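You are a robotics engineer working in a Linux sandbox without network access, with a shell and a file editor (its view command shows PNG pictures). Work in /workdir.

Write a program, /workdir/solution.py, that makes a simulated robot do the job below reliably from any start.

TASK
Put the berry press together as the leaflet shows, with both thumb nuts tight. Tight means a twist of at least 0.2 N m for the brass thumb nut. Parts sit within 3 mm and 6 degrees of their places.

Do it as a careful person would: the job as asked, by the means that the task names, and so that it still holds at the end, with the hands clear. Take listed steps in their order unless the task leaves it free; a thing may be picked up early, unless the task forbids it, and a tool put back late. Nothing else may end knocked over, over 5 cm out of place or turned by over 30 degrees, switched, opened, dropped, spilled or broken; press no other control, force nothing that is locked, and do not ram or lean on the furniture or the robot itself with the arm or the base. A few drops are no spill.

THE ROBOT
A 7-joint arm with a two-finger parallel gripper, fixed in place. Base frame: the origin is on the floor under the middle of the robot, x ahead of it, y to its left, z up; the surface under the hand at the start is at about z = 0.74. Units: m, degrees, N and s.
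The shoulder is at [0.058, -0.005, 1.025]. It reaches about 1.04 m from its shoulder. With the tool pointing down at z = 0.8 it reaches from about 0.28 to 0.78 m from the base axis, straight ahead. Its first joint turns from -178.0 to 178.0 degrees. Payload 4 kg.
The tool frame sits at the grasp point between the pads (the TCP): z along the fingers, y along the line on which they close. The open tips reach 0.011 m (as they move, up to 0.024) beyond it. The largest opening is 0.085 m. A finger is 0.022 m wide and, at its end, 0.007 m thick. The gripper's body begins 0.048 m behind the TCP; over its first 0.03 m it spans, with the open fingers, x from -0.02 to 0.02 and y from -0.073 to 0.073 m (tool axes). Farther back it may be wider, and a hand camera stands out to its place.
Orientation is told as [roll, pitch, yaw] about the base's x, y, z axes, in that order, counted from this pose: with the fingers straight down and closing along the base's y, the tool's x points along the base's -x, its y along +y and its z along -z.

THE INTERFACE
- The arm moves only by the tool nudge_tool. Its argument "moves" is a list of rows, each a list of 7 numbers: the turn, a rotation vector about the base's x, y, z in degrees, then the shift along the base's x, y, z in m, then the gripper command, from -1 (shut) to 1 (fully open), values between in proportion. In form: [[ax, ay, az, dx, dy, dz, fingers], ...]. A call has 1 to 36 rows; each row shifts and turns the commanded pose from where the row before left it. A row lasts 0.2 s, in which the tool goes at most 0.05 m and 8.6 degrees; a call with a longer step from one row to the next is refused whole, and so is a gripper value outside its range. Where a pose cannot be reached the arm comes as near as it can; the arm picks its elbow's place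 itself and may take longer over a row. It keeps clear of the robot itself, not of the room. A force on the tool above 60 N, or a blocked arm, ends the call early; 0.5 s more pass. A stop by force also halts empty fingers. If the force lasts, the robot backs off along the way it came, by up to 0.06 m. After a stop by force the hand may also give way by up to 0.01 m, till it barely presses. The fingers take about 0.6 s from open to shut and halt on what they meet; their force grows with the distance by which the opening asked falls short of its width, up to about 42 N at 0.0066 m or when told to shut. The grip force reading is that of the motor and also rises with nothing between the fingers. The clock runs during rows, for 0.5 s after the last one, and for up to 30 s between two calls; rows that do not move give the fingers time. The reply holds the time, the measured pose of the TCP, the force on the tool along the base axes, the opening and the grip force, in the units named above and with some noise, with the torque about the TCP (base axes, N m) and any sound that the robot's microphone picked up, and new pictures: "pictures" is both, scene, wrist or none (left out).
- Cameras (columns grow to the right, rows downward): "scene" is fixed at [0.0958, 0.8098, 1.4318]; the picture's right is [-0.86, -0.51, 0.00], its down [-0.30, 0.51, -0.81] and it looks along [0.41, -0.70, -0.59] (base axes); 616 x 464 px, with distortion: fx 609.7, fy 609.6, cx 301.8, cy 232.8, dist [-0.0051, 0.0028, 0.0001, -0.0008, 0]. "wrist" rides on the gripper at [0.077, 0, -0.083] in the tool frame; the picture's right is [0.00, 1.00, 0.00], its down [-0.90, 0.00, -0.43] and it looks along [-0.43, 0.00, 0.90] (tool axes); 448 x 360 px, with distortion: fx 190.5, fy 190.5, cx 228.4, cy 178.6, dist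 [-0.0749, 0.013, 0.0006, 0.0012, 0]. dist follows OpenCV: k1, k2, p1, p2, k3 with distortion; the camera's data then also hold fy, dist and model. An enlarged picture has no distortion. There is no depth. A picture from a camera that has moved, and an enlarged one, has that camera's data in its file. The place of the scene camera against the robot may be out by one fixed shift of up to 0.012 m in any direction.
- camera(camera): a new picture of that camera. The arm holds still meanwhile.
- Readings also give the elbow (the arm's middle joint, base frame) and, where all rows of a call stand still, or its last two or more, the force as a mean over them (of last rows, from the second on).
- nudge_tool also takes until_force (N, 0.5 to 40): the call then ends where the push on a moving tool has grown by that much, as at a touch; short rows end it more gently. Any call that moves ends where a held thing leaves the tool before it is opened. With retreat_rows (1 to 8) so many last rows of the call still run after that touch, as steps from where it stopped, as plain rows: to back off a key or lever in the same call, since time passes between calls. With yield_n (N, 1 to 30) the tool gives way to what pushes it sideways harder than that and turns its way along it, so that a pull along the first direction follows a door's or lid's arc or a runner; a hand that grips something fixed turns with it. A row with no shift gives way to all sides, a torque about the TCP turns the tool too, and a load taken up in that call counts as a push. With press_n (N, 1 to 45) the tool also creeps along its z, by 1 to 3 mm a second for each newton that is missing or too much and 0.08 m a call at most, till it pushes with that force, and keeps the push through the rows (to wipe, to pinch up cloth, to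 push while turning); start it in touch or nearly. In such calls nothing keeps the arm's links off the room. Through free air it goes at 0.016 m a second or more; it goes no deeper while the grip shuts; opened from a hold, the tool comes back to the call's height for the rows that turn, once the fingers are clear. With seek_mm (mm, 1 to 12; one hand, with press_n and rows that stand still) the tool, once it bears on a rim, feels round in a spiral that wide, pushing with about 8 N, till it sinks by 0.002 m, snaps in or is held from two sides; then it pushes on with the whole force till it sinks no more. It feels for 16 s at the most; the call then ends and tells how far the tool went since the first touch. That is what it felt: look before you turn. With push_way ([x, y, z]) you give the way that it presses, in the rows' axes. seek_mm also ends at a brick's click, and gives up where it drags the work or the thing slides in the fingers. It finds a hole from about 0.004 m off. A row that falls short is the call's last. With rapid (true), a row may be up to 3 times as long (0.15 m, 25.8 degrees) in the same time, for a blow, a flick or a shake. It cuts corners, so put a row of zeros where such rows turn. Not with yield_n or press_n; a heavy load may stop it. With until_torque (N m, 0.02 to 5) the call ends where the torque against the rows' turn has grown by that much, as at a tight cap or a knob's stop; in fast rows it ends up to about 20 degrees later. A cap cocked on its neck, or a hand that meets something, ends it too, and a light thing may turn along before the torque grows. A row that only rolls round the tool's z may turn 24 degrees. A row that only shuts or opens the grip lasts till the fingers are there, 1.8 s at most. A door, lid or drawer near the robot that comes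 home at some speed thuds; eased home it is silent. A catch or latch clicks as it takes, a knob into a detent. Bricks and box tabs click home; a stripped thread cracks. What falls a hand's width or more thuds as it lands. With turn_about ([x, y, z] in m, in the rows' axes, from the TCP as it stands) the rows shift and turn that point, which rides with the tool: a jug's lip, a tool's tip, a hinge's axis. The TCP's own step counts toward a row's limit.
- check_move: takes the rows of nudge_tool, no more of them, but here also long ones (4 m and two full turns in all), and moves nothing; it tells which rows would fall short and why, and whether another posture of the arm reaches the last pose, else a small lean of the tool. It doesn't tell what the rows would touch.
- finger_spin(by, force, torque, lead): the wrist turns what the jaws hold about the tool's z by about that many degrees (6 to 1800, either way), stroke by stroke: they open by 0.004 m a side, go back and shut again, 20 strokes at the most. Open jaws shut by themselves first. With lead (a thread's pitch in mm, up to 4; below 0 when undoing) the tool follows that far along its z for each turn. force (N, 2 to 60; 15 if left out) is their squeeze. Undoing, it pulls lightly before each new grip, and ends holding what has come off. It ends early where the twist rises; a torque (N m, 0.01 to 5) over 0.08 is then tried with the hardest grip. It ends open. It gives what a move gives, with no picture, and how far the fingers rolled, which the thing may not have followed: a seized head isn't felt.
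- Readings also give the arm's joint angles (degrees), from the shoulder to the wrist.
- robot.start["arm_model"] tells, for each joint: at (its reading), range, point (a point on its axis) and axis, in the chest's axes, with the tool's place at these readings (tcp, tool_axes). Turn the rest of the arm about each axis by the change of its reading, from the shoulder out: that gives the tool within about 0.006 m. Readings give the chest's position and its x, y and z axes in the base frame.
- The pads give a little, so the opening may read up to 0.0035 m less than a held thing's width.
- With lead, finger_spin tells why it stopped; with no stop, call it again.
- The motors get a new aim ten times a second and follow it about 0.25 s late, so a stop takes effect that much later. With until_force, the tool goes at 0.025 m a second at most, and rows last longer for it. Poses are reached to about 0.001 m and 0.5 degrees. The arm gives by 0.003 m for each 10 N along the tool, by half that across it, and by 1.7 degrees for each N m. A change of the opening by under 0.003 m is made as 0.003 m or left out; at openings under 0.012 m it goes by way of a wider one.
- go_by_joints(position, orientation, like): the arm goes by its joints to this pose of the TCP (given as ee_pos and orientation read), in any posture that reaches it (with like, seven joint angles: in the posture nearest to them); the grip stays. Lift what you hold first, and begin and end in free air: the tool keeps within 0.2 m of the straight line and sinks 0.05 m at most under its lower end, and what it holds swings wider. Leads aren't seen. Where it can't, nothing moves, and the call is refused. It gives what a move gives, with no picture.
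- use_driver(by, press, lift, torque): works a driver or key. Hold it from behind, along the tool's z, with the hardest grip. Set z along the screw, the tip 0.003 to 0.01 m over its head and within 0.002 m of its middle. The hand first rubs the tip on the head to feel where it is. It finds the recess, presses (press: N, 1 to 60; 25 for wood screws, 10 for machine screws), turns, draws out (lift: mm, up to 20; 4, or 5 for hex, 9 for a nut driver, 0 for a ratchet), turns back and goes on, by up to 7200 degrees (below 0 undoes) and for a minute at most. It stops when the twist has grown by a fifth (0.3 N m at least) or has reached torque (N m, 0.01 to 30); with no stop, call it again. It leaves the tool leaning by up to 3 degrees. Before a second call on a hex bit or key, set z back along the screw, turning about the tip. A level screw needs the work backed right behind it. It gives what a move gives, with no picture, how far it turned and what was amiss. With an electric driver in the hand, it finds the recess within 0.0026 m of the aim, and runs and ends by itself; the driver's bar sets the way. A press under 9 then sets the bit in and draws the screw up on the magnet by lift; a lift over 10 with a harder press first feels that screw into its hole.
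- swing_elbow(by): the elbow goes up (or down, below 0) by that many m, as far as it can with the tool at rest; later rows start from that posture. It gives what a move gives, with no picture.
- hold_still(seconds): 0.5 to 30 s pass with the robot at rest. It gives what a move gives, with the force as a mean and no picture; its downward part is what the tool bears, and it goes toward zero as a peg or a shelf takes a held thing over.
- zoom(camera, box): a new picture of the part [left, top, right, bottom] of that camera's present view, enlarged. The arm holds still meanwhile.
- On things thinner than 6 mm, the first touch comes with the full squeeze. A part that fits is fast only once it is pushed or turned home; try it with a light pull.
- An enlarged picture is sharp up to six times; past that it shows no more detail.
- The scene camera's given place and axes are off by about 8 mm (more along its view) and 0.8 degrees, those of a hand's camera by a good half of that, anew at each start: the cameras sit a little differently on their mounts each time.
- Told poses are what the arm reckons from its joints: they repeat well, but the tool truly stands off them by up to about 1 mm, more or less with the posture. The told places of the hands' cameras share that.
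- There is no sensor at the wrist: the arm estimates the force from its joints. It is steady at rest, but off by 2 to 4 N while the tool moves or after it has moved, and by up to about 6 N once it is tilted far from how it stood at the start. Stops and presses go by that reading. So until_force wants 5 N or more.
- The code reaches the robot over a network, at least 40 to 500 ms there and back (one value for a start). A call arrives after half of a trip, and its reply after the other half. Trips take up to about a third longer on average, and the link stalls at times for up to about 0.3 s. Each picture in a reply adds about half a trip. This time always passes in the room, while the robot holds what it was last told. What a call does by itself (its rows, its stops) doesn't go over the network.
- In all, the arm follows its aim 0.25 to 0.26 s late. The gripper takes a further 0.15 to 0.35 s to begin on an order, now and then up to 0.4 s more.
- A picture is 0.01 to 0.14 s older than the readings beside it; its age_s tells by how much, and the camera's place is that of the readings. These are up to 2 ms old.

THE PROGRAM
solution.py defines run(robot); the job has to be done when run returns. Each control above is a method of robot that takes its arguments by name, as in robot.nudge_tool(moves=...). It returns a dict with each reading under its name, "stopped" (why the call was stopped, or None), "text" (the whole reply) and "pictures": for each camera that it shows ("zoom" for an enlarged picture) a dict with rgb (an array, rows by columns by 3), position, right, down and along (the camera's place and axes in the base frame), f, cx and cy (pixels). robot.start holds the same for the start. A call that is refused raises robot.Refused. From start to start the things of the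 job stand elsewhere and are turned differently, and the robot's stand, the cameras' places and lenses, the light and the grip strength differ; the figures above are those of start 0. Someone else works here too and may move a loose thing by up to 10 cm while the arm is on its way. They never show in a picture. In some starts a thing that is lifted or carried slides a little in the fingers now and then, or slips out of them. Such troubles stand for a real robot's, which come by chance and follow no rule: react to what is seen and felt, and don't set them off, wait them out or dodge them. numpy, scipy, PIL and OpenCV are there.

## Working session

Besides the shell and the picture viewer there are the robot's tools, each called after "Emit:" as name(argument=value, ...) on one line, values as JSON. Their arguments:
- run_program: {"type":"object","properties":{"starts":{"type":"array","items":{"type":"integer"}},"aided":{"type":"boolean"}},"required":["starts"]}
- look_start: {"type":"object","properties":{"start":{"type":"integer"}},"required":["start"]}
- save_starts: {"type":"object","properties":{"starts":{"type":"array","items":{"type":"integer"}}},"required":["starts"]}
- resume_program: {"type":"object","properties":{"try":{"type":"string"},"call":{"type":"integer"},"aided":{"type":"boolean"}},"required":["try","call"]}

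Start 0 reads:
time_s: 0.0
ee_pos: [0.4883, 0.085, 0.9944]
orientation: [0.0, -0.1, 0.0]
wrist_force: [0.0, 0.0, 0.0]
torque: [0.0, 0.0, 0.0]
grip_width: 0.0853
grip_force: 0.1
joint angles: [-21.9, 28.0, -50.1, 90.5, 22.2, 71.9, 148.1]
elbow: [0.2361, -0.0792, 1.3991]
chest position: [0.0001, 0.0001, 1.0248]
chest axes: [[1.0, 0.0004, 0.0], [-0.0004, 1.0, 0.0], [0.0, 0.0, 1.0]]
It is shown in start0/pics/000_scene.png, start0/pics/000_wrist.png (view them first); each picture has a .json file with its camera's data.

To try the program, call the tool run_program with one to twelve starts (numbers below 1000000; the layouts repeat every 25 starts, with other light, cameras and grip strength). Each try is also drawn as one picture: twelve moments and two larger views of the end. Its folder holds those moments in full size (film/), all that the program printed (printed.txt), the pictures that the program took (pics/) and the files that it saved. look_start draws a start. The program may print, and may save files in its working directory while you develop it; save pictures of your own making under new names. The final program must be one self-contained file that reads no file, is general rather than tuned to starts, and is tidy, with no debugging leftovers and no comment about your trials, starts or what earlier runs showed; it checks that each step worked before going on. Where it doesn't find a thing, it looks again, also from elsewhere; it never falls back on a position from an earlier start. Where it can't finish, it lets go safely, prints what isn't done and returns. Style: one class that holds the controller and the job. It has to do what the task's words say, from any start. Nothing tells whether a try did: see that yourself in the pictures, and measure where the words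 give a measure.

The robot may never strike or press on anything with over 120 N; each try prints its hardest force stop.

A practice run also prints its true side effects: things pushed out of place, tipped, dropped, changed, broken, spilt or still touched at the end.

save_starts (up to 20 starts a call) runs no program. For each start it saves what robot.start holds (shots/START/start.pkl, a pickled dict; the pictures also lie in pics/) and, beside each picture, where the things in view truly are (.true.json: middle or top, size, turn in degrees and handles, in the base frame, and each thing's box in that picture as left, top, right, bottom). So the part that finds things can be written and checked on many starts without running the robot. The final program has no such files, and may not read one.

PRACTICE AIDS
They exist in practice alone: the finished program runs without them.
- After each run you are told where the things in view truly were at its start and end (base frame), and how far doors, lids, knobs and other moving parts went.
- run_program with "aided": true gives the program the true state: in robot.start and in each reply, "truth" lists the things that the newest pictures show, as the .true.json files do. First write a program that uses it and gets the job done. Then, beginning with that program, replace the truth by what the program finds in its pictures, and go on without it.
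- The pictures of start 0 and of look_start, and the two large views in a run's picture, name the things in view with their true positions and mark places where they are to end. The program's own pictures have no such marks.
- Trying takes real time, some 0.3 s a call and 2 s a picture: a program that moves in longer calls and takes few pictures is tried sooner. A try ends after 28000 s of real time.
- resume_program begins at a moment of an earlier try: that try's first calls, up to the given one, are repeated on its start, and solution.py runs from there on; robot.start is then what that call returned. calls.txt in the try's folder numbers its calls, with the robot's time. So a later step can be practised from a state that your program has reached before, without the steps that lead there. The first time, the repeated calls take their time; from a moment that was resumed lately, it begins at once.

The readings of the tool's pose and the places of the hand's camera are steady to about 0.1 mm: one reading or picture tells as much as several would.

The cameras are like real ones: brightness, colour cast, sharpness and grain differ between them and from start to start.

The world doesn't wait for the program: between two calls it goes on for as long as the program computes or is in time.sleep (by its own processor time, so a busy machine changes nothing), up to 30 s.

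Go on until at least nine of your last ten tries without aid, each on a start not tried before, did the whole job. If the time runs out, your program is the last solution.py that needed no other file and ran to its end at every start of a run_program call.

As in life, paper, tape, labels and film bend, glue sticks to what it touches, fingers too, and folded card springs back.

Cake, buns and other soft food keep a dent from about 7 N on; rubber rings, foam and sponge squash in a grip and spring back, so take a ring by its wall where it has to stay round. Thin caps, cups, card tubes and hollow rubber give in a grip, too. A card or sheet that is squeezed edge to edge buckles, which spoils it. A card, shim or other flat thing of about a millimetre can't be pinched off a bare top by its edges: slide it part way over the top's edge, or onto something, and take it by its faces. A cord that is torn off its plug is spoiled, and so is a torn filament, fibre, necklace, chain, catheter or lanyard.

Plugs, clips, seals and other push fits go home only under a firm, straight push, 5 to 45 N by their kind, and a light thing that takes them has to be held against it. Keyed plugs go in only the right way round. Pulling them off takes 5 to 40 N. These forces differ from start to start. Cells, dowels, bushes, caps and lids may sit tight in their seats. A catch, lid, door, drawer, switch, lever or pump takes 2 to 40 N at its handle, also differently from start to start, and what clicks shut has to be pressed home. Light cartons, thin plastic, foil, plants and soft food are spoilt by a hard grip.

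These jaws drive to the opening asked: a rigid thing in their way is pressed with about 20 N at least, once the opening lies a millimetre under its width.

```bash
cd /workdir; ls -laR . | head -50; cat start0/pics/*.json; nproc; free -g; python3 -c "import cv2, scipy, numpy; print(cv2.__version__, scipy.__version__, numpy.__version__)"; pip list 2>/dev/null
```

```text
.:
total 16
drwxr-xr-x  4 agent agent 4096 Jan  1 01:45 .
drwxr-xr-x 22 root  root  4096 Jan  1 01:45 ..
drwxr-xr-x  2 agent agent 4096 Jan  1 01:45 pics
drwxr-xr-x  3 agent agent 4096 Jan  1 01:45 start0

./pics:
total 8
drwxr-xr-x 2 agent agent 4096 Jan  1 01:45 .
drwxr-xr-x 4 agent agent 4096 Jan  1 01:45 ..

./start0:
total 12
drwxr-xr-x 3 agent agent 4096 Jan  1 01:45 .
drwxr-xr-x 4 agent agent 4096 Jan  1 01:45 ..
drwxr-xr-x 2 agent agent 4096 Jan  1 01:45 pics

./start0/pics:
total 640
drwxr-xr-x 2 agent agent   4096 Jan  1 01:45 .
drwxr-xr-x 3 agent agent   4096 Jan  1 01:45 ..
-rw-r--r-- 1 agent agent    278 Jan  1  1970 000_scene.json
-rw-r--r-- 1 agent agent 408839 Jan  1  1970 000_scene.png
-rw-r--r-- 1 agent agent    271 Jan  1  1970 000_wrist.json
-rw-r--r-- 1 agent agent 226465 Jan  1  1970 000_wrist.png
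{"position": [0.0958, 0.8098, 1.4318], "right": [-0.8609, -0.5088, 0.0], "down": [-0.2988, 0.5056, -0.8094], "along": [0.4118, -0.6968, -0.5873], "f": 609.7, "cx": 301.8, "cy": 232.8, "fy": 609.6, "dist": [-0.0051, 0.0028, 0.0001, -0.0008, 0], "model": "radial", "age_s": 0.024}{"position": [0.4121, 0.0853, 1.077], "right": [-0.0008, 1.0, 0.0016], "down": [0.9021, 0.0001, 0.4316], "along": [0.4316, 0.0019, -0.9021], "f": 190.5, "cx": 228.4, "cy": 178.6, "fy": 190.5, "dist": [-0.0749, 0.013, 0.0006, 0.0012, 0], "model": "radial", "age_s": 0.041}2
               total        used        free      shared  buff/cache   available
Mem:               3           0           3           0           0           3
Swap:              0           0           0
4.12.0 1.16.1 2.3.5
```

View /workdir/start0/pics/000_scene.png

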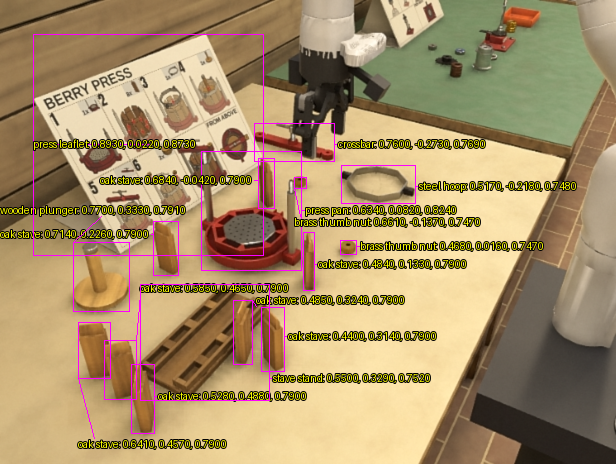

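View /workdir/start0/pics/000_wrist.png

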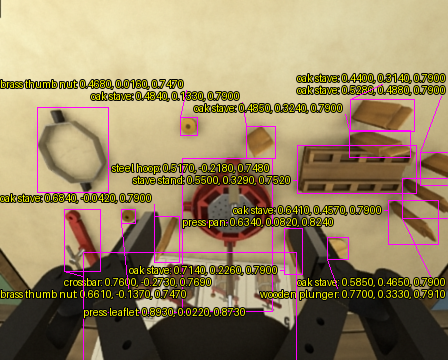

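```bash
cd /workdir; cat > solution.py <<'EOF'
import numpy as np, pickle
def run(robot):
    print({k:v for k,v in robot.start.items() if k!='pictures'})
    r=robot.zoom(camera='scene', box=[30,30,270,260])
    print(r['text'])
    robot.zoom(camera='scene', box=[40,70,160,170])
    robot.zoom(camera='scene', box=[130,30,250,130])
    robot.zoom(camera='scene', box=[70,140,190,240])
    robot.zoom(camera='scene', box=[150,90,270,190])
    robot.zoom(camera='scene', box=[190,150,320,280])
    robot.zoom(camera='scene', box=[250,110,360,200])
    robot.zoom(camera='scene', box=[330,140,430,220])
    robot.zoom(camera='scene', box=[60,220,190,320])
    robot.zoom(camera='scene', box=[70,280,300,440])
    r=robot.zoom(camera='wrist', box=[170,150,290,250])
    print({k:v for k,v in r['pictures']['zoom'].items() if k!='rgb'}, r['pictures']['zoom']['rgb'].shape)
EOF
```

```text
(no output)
```

Emit:
run_program(starts=[0], aided=true)

```text
start 0: the program ran to its end; ended at 2 s after 11 calls; force stops 0; side effects: none; picture: runs/001_start0/film.png
truly, at the start (base frame, m): press pan middle [0.634, 0.082, 0.824], turned -2.0 degrees; oak stave middle [0.641, 0.457, 0.79], turned 41.0 degrees; oak stave middle [0.484, 0.133, 0.79], turned 126.0 degrees; oak stave middle [0.714, 0.226, 0.79], turned -4.0 degrees; oak stave middle [0.485, 0.324, 0.79], turned 109.0 degrees; oak stave middle [0.528, 0.488, 0.79], turned -55.0 degrees; oak stave middle [0.44, 0.314, 0.79], turned -25.0 degrees; oak stave middle [0.585, 0.465, 0.79], turned -130.0 degrees; oak stave middle [0.684, -0.042, 0.79], turned 149.0 degrees; steel hoop middle [0.517, -0.218, 0.748], turned -86.0 degrees; wooden plunger middle [0.77, 0.333, 0.791], turned -59.0 degrees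; crossbar middle [0.76, -0.273, 0.769], turned 1.0 degrees; brass thumb nut middle [0.468, 0.016, 0.747], turned 0.0 degrees; brass thumb nut middle [0.661, -0.137, 0.747], turned 17.0 degrees; stave stand middle [0.55, 0.329, 0.752], turned -90.0 degrees; press leaflet middle [0.893, 0.022, 0.873], turned -95.0 degrees
truly, at the end (base frame, m): press pan middle [0.634, 0.082, 0.824], turned -2.0 degrees; oak stave middle [0.641, 0.457, 0.79], turned 41.0 degrees; oak stave middle [0.484, 0.133, 0.79], turned 126.0 degrees; oak stave middle [0.714, 0.226, 0.79], turned -4.0 degrees; oak stave middle [0.485, 0.324, 0.79], turned 109.0 degrees; oak stave middle [0.528, 0.488, 0.79], turned -55.0 degrees; oak stave middle [0.44, 0.314, 0.79], turned -25.0 degrees; oak stave middle [0.585, 0.465, 0.79], turned -130.0 degrees; oak stave middle [0.684, -0.042, 0.79], turned 149.0 degrees; steel hoop middle [0.517, -0.218, 0.748], turned -86.0 degrees; wooden plunger middle [0.77, 0.333, 0.791], turned -59.0 degrees; crossbar middle [0.76, -0.273, 0.769], turned 1.0 degrees; brass thumb nut middle [0.468, 0.016, 0.747], turned 0.0 degrees; brass thumb nut middle [0.661, -0.137, 0.747], turned 17.0 degrees; stave stand middle [0.55, 0.329, 0.752], turned -90.0 degrees; press leaflet middle [0.893, 0.022, 0.873], turned -95.0 degrees
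t_top_z': [0.74, 0.84]}, {'name': 'oak stave', 'centre': [0.44, 0.314, 0.79], 'size': [0.034, 0.014, 0.1], 'yaw': -25.0, 'tilt': 0, 'foot_top_z': [0.74, 0.84]}, {'name': 'oak stave', 'centre': [0.585, 0.465, 0.79], 'size': [0.034, 0.014, 0.1], 'yaw': -130.0, 'tilt': 0, 'foot_top_z': [0.74, 0.84]}, {'name': 'oak stave', 'centre': [0.684, -0.042, 0.79], 'size': [0.034, 0.014, 0.1], 'yaw': 149.0, 'tilt': 0, 'foot_top_z': [0.74, 0.84]}, {'name': 'steel hoop', 'centre': [0.517, -0.218, 0.748], 'size': [0.119, 0.164, 0.016], 'yaw': -86.0, 'tilt': 0, 'foot_top_z': [0.74, 0.756]}, {'name': 'wooden plunger', 'centre': [0.77, 0.333, 0.791], 'size': [0.087, 0.087, 0.102], 'yaw': -59.0, 'tilt': 0, 'foot_top_z': [0.74, 0.842]}, {'name': 'crossbar', 'centre': [0.76, -0.273, 0.769], 'size': [0.211, 0.027, 0.059], 'yaw': 1.0, 'tilt': 0, 'foot_top_z': [0.74, 0.799]}, {'name': 'brass thumb nut', 'centre': [0.468, 0.016, 0.747], 'size': [0.027, 0.027, 0.015], 'yaw': 0.0, 'tilt': 0, 'foot_top_z': [0.74, 0.755]}, {'name': 'brass thumb nut', 'centre': [0.661, -0.137, 0.747], 'size': [0.027, 0.027, 0.015], 'yaw': 17.0, 'tilt': 0, 'foot_top_z': [0.74, 0.755]}, {'name': 'stave stand', 'centre': [0.55, 0.329, 0.752], 'size': [0.208, 0.092, 0.024], 'yaw': -90.0, 'tilt': 0, 'foot_top_z': [0.74, 0.764]}, {'name': 'press leaflet', 'centre': [0.893, 0.022, 0.873], 'size': [0.42, 0.193, 0.265], 'yaw': -95.0, 'tilt': 0, 'foot_top_z': [0.74, 1.005]}], 'arm_model': {'at': [-21.86, 27.97, -50.06, 90.46, 22.23, 71.94, 148.13], 'range': [[-175.0, 175.0], [-126.0, 126.0], [-175.0, 175.0], [2.0, 145.0], [-175.0, 175.0], [-117.0, 117.0], [-175.0, 175.0]], 'point': [[0.06, 0.0, -0.1284], [0.058, -0.005, 0.0], [0.1472, -0.0476, 0.1858], [0.2363, -0.079, 0.3739], [0.4023, 0.031, 0.312], [0.4878, 0.0844, 0.2793], [0.488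, 0.0846, 0.1119]], 'axis': [[0.0, 0.0, 1.0], [0.3723, 0.9281, 0.0], [-0.4353, 0.1746, -0.8832], [-0.3895, 0.848, 0.3596], [-0.8082, -0.5019, 0.3081], [-0.5276, 0.8495, -0.0004], [-0.0019, -0.0007, 1.0]], 'slides': [False, False, False, False, False, False, False], 'tcp': [0.4883, 0.0847, -0.0302], 'tool_axes': [[-1.0, 0.0004, -0.0019], [0.0004, 1.0, 0.0007], [0.0019, 0.0007, -1.0]]}}
2.01 times; it has an f, cx and cy of its own
{'position': array([0.4122, 0.0852, 1.077 ]), 'right': array([-4.0e-04,  1.0e+00,  1.7e-03]), 'down': array([ 9.021e-01, -3.000e-04,  4.316e-01]), 'along': array([ 0.4316,  0.0017, -0.9021]), 'f': 672.0, 'cx': 218.4, 'cy': 101.9, 'age_s': 0.052} (358, 448, 3)
```

Emit:
save_starts(starts=[0,1,2,3,4,5,6,7,8,9,10,11,12,13,14,15,16,17,18,19])

```text
shots/0: start.pkl, pics/000_scene.true.json, pics/000_wrist.true.json
shots/1: start.pkl, pics/000_scene.true.json, pics/000_wrist.true.json
shots/2: start.pkl, pics/000_scene.true.json, pics/000_wrist.true.json
shots/3: start.pkl, pics/000_scene.true.json, pics/000_wrist.true.json
shots/4: start.pkl, pics/000_scene.true.json, pics/000_wrist.true.json
shots/5: start.pkl, pics/000_scene.true.json, pics/000_wrist.true.json
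shots/6: start.pkl, pics/000_scene.true.json, pics/000_wrist.true.json
shots/7: start.pkl, pics/000_scene.true.json, pics/000_wrist.true.json
shots/8: start.pkl, pics/000_scene.true.json, pics/000_wrist.true.json
shots/9: start.pkl, pics/000_scene.true.json, pics/000_wrist.true.json
shots/10: start.pkl, pics/000_scene.true.json, pics/000_wrist.true.json
shots/11: start.pkl, pics/000_scene.true.json, pics/000_wrist.true.json
shots/12: start.pkl, pics/000_scene.true.json, pics/000_wrist.true.json
shots/13: start.pkl, pics/000_scene.true.json, pics/000_wrist.true.json
shots/14: start.pkl, pics/000_scene.true.json, pics/000_wrist.true.json
shots/15: start.pkl, pics/000_scene.true.json, pics/000_wrist.true.json
shots/16: start.pkl, pics/000_scene.true.json, pics/000_wrist.true.json
shots/17: start.pkl, pics/000_scene.true.json, pics/000_wrist.true.json
shots/18: start.pkl, pics/000_scene.true.json, pics/000_wrist.true.json
shots/19: start.pkl, pics/000_scene.true.json, pics/000_wrist.true.json
```

```bash
cd /workdir; ls -R runs/001_start0; cat runs/001_start0/printed.txt | head -c 3000; echo; cat shots/0/pics/000_scene.true.json
```

```text
runs/001_start0:
calls.txt
film
film.png
pics
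printed.txt
solution.py

runs/001_start0/film:
00_0s.png
01_0s.png
02_0s.png
03_0s.png
04_0s.png
05_0s.png
06_2s.png
07_2s.png
08_2s.png
09_2s.png
10_2s.png
11_2s.png

runs/001_start0/pics:
000_scene.json
000_scene.png
000_wrist.json
000_wrist.png
001_zoom.json
001_zoom.png
002_zoom.json
002_zoom.png
003_zoom.json
003_zoom.png
004_zoom.json
004_zoom.png
005_zoom.json
005_zoom.png
006_zoom.json
006_zoom.png
007_zoom.json
007_zoom.png
008_zoom.json
008_zoom.png
009_zoom.json
009_zoom.png
010_zoom.json
010_zoom.png
011_zoom.json
011_zoom.png
{'stopped': None, 'text': 'time_s: 0.0\nee_pos: [0.4883, 0.085, 0.9944]\norientation: [0.0, -0.1, 0.0]\nwrist_force: [0.0, 0.0, 0.0]\ntorque: [0.0, 0.0, 0.0]\ngrip_width: 0.0853\ngrip_force: 0.1\njoint angles: [-21.9, 28.0, -50.1, 90.5, 22.2, 71.9, 148.1]\nelbow: [0.2361, -0.0792, 1.3991]\nchest position: [0.0001, 0.0001, 1.0248]\nchest axes: [[1.0, 0.0004, 0.0], [-0.0004, 1.0, 0.0], [0.0, 0.0, 1.0]]', 'time_s': 0.0, 'ee_pos': [0.4883, 0.085, 0.9944], 'orientation': [0.0, -0.1, 0.0], 'wrist_force': [0.0, 0.0, 0.0], 'torque': [0.0, 0.0, 0.0], 'grip_width': 0.0853, 'grip_force': 0.1, 'joint angles': [-21.9, 28.0, -50.1, 90.5, 22.2, 71.9, 148.1], 'elbow': [0.2361, -0.0792, 1.3991], 'chest position': [0.0001, 0.0001, 1.0248], 'chest axes': [[1.0, 0.0004, 0.0], [-0.0004, 1.0, 0.0], [0.0, 0.0, 1.0]], 'truth': [{'name': 'press pan', 'centre': [0.634, 0.082, 0.824], 'size': [0.21, 0.181, 0.169], 'yaw': -2.0, 'tilt': 0, 'foot_top_z': [0.74, 0.909]}, {'name': 'oak stave', 'centre': [0.641, 0.457, 0.79], 'size': [0.034, 0.014, 0.1], 'yaw': 41.0, 'tilt': 0, 'foot_top_z': [0.74, 0.84]}, {'name': 'oak stave', 'centre': [0.484, 0.133, 0.79], 'size': [0.034, 0.014, 0.1], 'yaw': 126.0, 'tilt': 0, 'foot_top_z': [0.74, 0.84]}, {'name': 'oak stave', 'centre':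 [0.714, 0.226, 0.79], 'size': [0.034, 0.014, 0.1], 'yaw': -4.0, 'tilt': 0, 'foot_top_z': [0.74, 0.84]}, {'name': 'oak stave', 'centre': [0.485, 0.324, 0.79], 'size': [0.034, 0.014, 0.1], 'yaw': 109.0, 'tilt': 0, 'foot_top_z': [0.74, 0.84]}, {'name': 'oak stave', 'centre': [0.528, 0.488, 0.79], 'size': [0.034, 0.014, 0.1], 'yaw': -55.0, 'tilt': 0, 'foot_top_z': [0.74, 0.84]}, {'name': 'oak stave', 'centre': [0.44, 0.314, 0.79], 'size': [0.034, 0.014, 0.1], 'yaw': -25.0, 'tilt': 0, 'foot_top_z': [0.74, 0.84]}, {'name': 'oak stave', 'centre': [0.585, 0.465, 0.79], 'size': [0.034, 0.014, 0.1], 'yaw': -130.0, 'tilt': 0, 'foot_top_z': [0.74, 0.84]}, {'name': 'oak stave', 'centre': [0.684, -0.042, 0.79], 'size': [0.034, 0.014, 0.1], 'yaw': 149.0, 'tilt': 0, 'foot_top_z': [0.74, 0.84]}, {'name': 'steel hoop', 'centre': [0.517, -0.218, 0.748], 'size': [0.119, 0.164, 0.016], 'yaw': -86.0, 'tilt': 0, 'foot_top_z': [0.74, 0.756]}, {'name': 'wooden plunger', 'centre': [0.77, 0.333, 0.791], 'size': [0.087, 0.087, 0.102], 'yaw': -59.0, 'tilt': 0, 'foot_top_z': [0.74, 0.842]}, {'name': 'crossbar', 'centre': [0.76, -0.273, 0.769], 'size': [0.211, 0.027, 0.059], 'yaw': 1.0, 'tilt': 0, 'foot_top_z': [0.74, 0.799]}, {'name': 'brass thumb nut', 'centre': [0.468, 0.016, 0.747], 'size': [0.027, 0.027, 0.015], 'yaw': 0.0, 'tilt': 0, 'foot_top_z': [0.74, 0.755]}, {'name': 'brass thumb nut', 'centre': [0.661, -0.137, 0.747], 'size': [0.027, 0.027, 0.015], 'yaw': 17.0, 'tilt': 0, 'foot_top_z': [0.74, 0.755]}, {'name': 'stave stand', 'centre': [0.55, 0.329, 0.752], 'size': [0.208, 0.092, 0.024], 'yaw': -90.0, 'tilt': 0, 'foot_top_z': [0.74, 0.764]}, {'name': 'press leaflet', 'centre': [0.893, 0.022, 0.873], 'size': [0.42, 0.193, 0.265], '
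{"time_s": 0.0, "things": [{"name": "press pan", "centre": [0.634, 0.082, 0.824], "size": [0.21, 0.181, 0.169], "yaw": -2.0, "tilt": 0, "foot_top_z": [0.74, 0.909], "box": [201, 151, 301, 270]}, {"name": "oak stave", "centre": [0.641, 0.457, 0.79], "size": [0.034, 0.014, 0.1], "yaw": 41.0, "tilt": 0, "foot_top_z": [0.74, 0.84], "box": [78, 322, 110, 378]}, {"name": "oak stave", "centre": [0.484, 0.133, 0.79], "size": [0.034, 0.014, 0.1], "yaw": 126.0, "tilt": 0, "foot_top_z": [0.74, 0.84], "box": [303, 232, 314, 290]}, {"name": "oak stave", "centre": [0.714, 0.226, 0.79], "size": [0.034, 0.014, 0.1], "yaw": -4.0, "tilt": 0, "foot_top_z": [0.74, 0.84], "box": [153, 221, 178, 275]}, {"name": "oak stave", "centre": [0.485, 0.324, 0.79], "size": [0.034, 0.014, 0.1], "yaw": 109.0, "tilt": 0, "foot_top_z": [0.74, 0.84], "box": [233, 300, 252, 364]}, {"name": "oak stave", "centre": [0.528, 0.488, 0.79], "size": [0.034, 0.014, 0.1], "yaw": -55.0, "tilt": 0, "foot_top_z": [0.74, 0.84], "box": [131, 364, 154, 433]}, {"name": "oak stave", "centre": [0.44, 0.314, 0.79], "size": [0.034, 0.014, 0.1], "yaw": -25.0, "tilt": 0, "foot_top_z": [0.74, 0.84], "box": [261, 307, 284, 371]}, {"name": "oak stave", "centre": [0.585, 0.465, 0.79], "size": [0.034, 0.014, 0.1], "yaw": -130.0, "tilt": 0, "foot_top_z": [0.74, 0.84], "box": [104, 340, 136, 399]}, {"name": "oak stave", "centre": [0.684, -0.042, 0.79], "size": [0.034, 0.014, 0.1], "yaw": 149.0, "tilt": 0, "foot_top_z": [0.74, 0.84], "box": [258, 158, 274, 208]}, {"name": "steel hoop", "centre": [0.517, -0.218, 0.748], "size": [0.119, 0.164, 0.016], "yaw": -86.0, "tilt": 0, "foot_top_z": [0.74, 0.756], "box": [341, 165, 415, 203]}, {"name": "wooden plunger", "centre": [0.77, 0.333, 0.791], "size": [0.087, 0.087, 0.102], "yaw": -59.0, "tilt":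 0, "foot_top_z": [0.74, 0.842], "box": [73, 242, 129, 311]}, {"name": "crossbar", "centre": [0.76, -0.273, 0.769], "size": [0.211, 0.027, 0.059], "yaw": 1.0, "tilt": 0, "foot_top_z": [0.74, 0.799], "box": [254, 123, 334, 161]}, {"name": "brass thumb nut", "centre": [0.468, 0.016, 0.747], "size": [0.027, 0.027, 0.015], "yaw": 0.0, "tilt": 0, "foot_top_z": [0.74, 0.755], "box": [340, 240, 356, 254]}, {"name": "brass thumb nut", "centre": [0.661, -0.137, 0.747], "size": [0.027, 0.027, 0.015], "yaw": 17.0, "tilt": 0, "foot_top_z": [0.74, 0.755], "box": [294, 177, 306, 188]}, {"name": "stave stand", "centre": [0.55, 0.329, 0.752], "size": [0.208, 0.092, 0.024], "yaw": -90.0, "tilt": 0, "foot_top_z": [0.74, 0.764], "box": [140, 284, 269, 400]}, {"name": "press leaflet", "centre": [0.893, 0.022, 0.873], "size": [0.42, 0.193, 0.265], "yaw": -95.0, "tilt": 0, "foot_top_z": [0.74, 1.005], "box": [33, 34, 263, 255]}]}
```

View /workdir/runs/001_start0/pics/001_zoom.png

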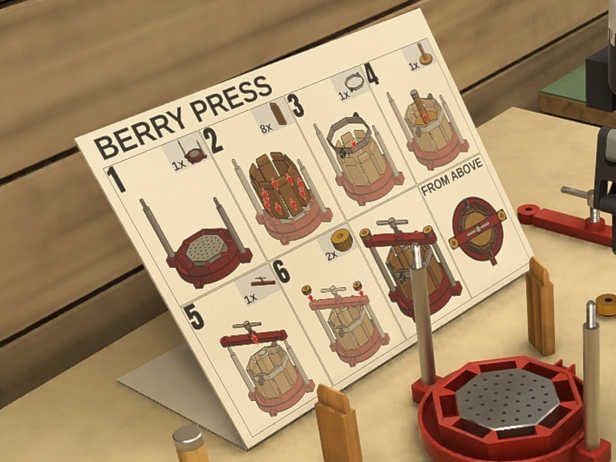

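```bash
cd /workdir; cat > mont.py <<'EOF'
import sys, cv2, numpy as np
def mont(files,out,cols=2,w=None,label=True):
    ims=[cv2.imread(f) if isinstance(f,str) else f for f in files]
    if w: ims=[cv2.resize(i,(w,int(i.shape[0]*w/i.shape[1])),interpolation=cv2.INTER_AREA if w<i.shape[1] else cv2.INTER_CUBIC) for i in ims]
    H=max(i.shape[0] for i in ims);W=max(i.shape[1] for i in ims)
    rows=(len(ims)+cols-1)//cols
    M=np.zeros((rows*H,cols*W,3),np.uint8)
    for k,i in enumerate(ims):
        r,c=divmod(k,cols);M[r*H:r*H+i.shape[0],c*W:c*W+i.shape[1]]=i
        if label and isinstance(files[k],str): cv2.putText(M,files[k].split('/')[-1][:-4],(c*W+3,r*H+14),0,0.45,(255,0,255),1)
    cv2.imwrite(out,M)
if __name__=='__main__':
    mont(sys.argv[4:],sys.argv[1],int(sys.argv[2]),int(sys.argv[3]) or None)
EOF
mkdir -p v; python3 mont.py v/a.png 2 0 runs/001_start0/pics/00[2-5]_zoom.png;python3 mont.py v/b.png 3 0 runs/001_start0/pics/00[6-9]_zoom.png runs/001_start0/pics/01*_zoom.png
```

```text
(no output)
```

View /workdir/v/a.png

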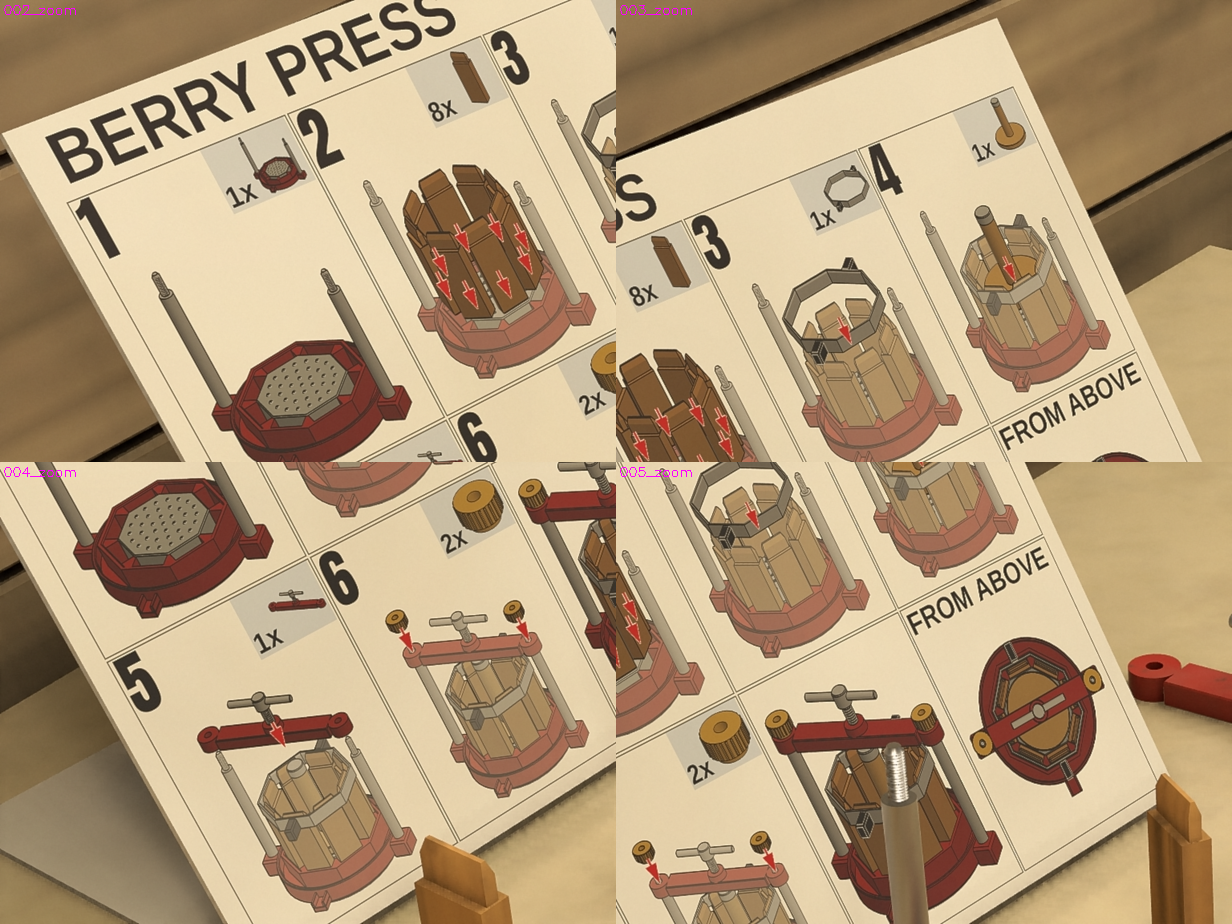

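View /workdir/v/b.png

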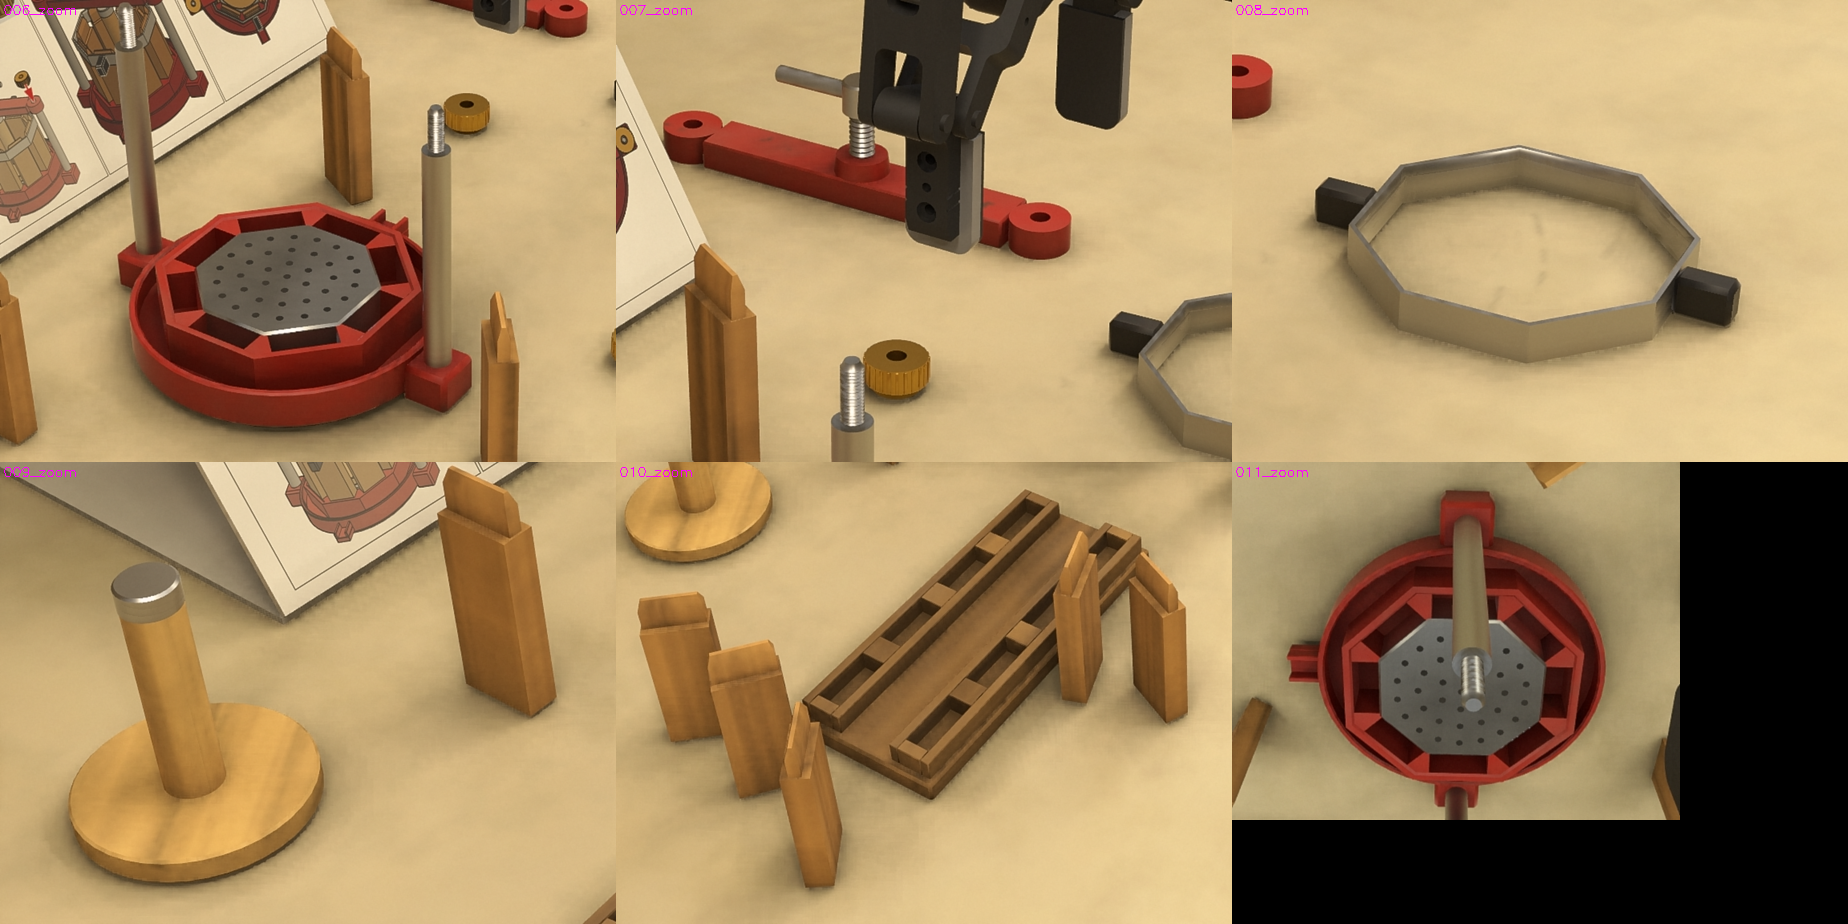

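```bash
cd /workdir; ls shots/1 shots/1/pics; python3 - <<'EOF'
import pickle,cv2,json,numpy as np
from mont import mont
S=[];W=[]
for s in range(20):
    d=pickle.load(open(f'shots/{s}/start.pkl','rb'))
    a=d['pictures']['scene']['rgb'][:,:,::-1].copy();cv2.putText(a,str(s),(5,25),0,0.8,(255,0,255),2);S.append(a)
    a=d['pictures']['wrist']['rgb'][:,:,::-1].copy();cv2.putText(a,str(s),(5,25),0,0.8,(255,0,255),2);W.append(a)
    print(s,d['ee_pos'],d['orientation'],d['joint angles'],d['chest position'],d['pictures']['scene']['position'],d['pictures']['scene']['f'],d['pictures']['wrist']['f'],d['pictures']['wrist']['rgb'].shape)
mont(S[:9],'v/s0.png',3);mont(S[9:18],'v/s1.png',3);mont(W,'v/w.png',4)
EOF
```

```text
shots/1:
pics
start.pkl

shots/1/pics:
000_scene.json
000_scene.png
000_scene.true.json
000_wrist.json
000_wrist.png
000_wrist.true.json
0 [0.4883, 0.085, 0.9944] [0.0, -0.1, 0.0] [-21.9, 28.0, -50.1, 90.5, 22.2, 71.9, 148.1] [0.0001, 0.0001, 1.0248] [0.0958 0.8098 1.4318] 609.7 190.5 (360, 448, 3)
1 [-0.0556, -0.4575, 1.0545] [0.0, 0.0, 0.0] [-92.8, 22.7, 17.8, 77.0, -6.9, 81.3, -69.7] [-0.0, 0.0, 1.0249] [0.5477 0.1057 1.6669] 479.4 190.5 (360, 448, 3)
2 [0.4582, 0.0361, 1.0324] [0.0, 0.0, 0.0] [-38.6, 25.3, -64.0, 91.9, 23.2, 77.5, 151.6] [-0.0001, 0.0, 1.0247] [ 0.0427 -0.9805  2.2923] 623.7 190.5 (360, 448, 3)
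3 [0.4439, -0.1187, 1.0966] [0.0, 0.0, 0.1] [-2.3, 12.2, 19.5, 83.8, -4.1, 84.7, -158.2] [0.0, -0.0, 1.0247] [-0.031   0.4455  1.4046] 621.2 190.5 (360, 448, 3)
4 [0.3459, 0.3031, 1.052] [0.1, 0.0, 0.1] [46.3, 15.1, -0.1, 87.7, 0.0, 77.2, 133.6] [-0.0001, 0.0, 1.0249] [ 0.1935 -0.7993  1.4647] 449.7 190.5 (360, 448, 3)
5 [0.3544, -0.2751, 1.0108] [0.0, 0.0, 0.0] [-37.7, 14.9, 7.2, 95.9, -2.0, 69.4, -134.7] [0.0001, 0.0, 1.0249] [0.3772 0.6981 1.434 ] 455.5 190.5 (360, 448, 3)
6 [0.4559, 0.0415, 1.069] [0.1, -0.1, 0.0] [131.3, -38.1, 85.6, 90.0, 38.0, 92.6, 135.2] [-0.0, 0.0001, 1.0248] [-0.0142 -1.0228  1.7397] 623.7 190.5 (360, 448, 3)
7 [0.5165, 0.1363, 0.9961] [0.1, 0.0, -0.1] [-13.0, 33.6, -50.1, 82.3, 25.8, 76.1, 141.4] [0.0001, -0.0002, 1.0248] [-0.0285 -0.5168  1.5039] 498.7 190.5 (360, 448, 3)
8 [0.4416, -0.3166, 1.0577] [0.0, 0.0, 0.0] [-29.4, 26.0, 17.4, 71.3, -7.6, 83.8, -134.1] [-0.0002, 0.0, 1.0249] [0.3241 0.6567 1.645 ] 521.6 190.5 (360, 448, 3)
9 [0.449, 0.1376, 1.0045] [0.0, -0.1, 0.0] [-11.9, 22.1, -43.8, 93.7, 16.1, 70.6, 144.8] [-0.0, 0.0, 1.0247] [0.0646 0.5918 1.6072] 546.7 190.5 (360, 448, 3)
10 [0.4759, -0.2635, 1.0128] [-0.1, -0.1, 0.1] [-14.6, 27.7, 29.0, 79.0, -13.4, 76.6, -136.0] [0.0, -0.0001, 1.0248] [-0.061   0.9292  1.5189] 623.7 190.5 (360, 448, 3)
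11 [0.3155, -0.388, 1.0057] [-0.1, -0.1, -0.1] [-56.8, 23.0, 0.1, 84.9, -0.1, 71.9, -123.2] [-0.0001, 0.0, 1.0246] [0.1276 0.3327 1.631 ] 525.5 190.5 (360, 448, 3)
12 [0.5252, 0.1408, 1.0054] [0.2, -0.1, 0.1] [-11.0, 33.6, -47.9, 79.3, 24.7, 77.8, 142.9] [-0.0001, 0.0001, 1.0249] [ 0.32   -0.563   1.6718] 485.0 190.5 (360, 448, 3)
13 [0.4292, -0.1646, 1.0948] [-0.1, 0.0, 0.0] [-0.8, 13.1, 30.5, 84.0, -6.6, 84.7, -148.8] [-0.0001, 0.0, 1.0248] [0.0184 0.6593 1.4593] 570.2 190.5 (360, 448, 3)
14 [0.4964, -0.2211, 1.0074] [0.0, -0.1, 0.1] [-4.9, 28.5, 36.0, 80.4, -16.9, 76.4, -138.4] [-0.0001, -0.0, 1.025] [0.2891 0.5795 1.7025] 538.1 190.5 (360, 448, 3)
15 [0.2707, 0.3719, 1.0958] [0.0, 0.0, 0.0] [61.5, 15.7, 1.8, 78.8, -0.5, 85.6, 120.2] [0.0001, -0.0001, 1.0249] [0.3547 0.5952 1.6687] 489.7 190.5 (360, 448, 3)
16 [0.4592, 0.0358, 1.0824] [0.0, -0.2, 0.0] [-42.4, 28.2, -75.7, 84.5, 27.3, 88.1, 147.6] [-0.0001, 0.0001, 1.0248] [ 0.2718 -0.6274  1.6907] 520.1 190.5 (360, 448, 3)
17 [0.3757, -0.2653, 1.005] [0.0, 0.0, 0.0] [-30.3, 16.4, 13.0, 95.1, -3.9, 68.9, -135.8] [0.0001, 0.0001, 1.025] [0.1063 0.65   1.7784] 623.7 190.5 (360, 448, 3)
18 [0.4777, -0.1097, 1.0852] [0.0, 0.0, 0.1] [8.7, 17.6, 33.5, 80.5, -9.7, 84.7, -155.5] [0.0001, -0.0001, 1.0246] [0.7762 0.4212 1.3787] 547.2 190.5 (360, 448, 3)
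19 [0.4543, 0.0697, 1.0443] [0.0, 0.0, 0.0] [-33.8, 24.8, -64.4, 90.1, 22.7, 79.5, 147.3] [-0.0, -0.0002, 1.0248] [-0.0487 -0.5681  1.4555] 590.2 190.5 (360, 448, 3)
```

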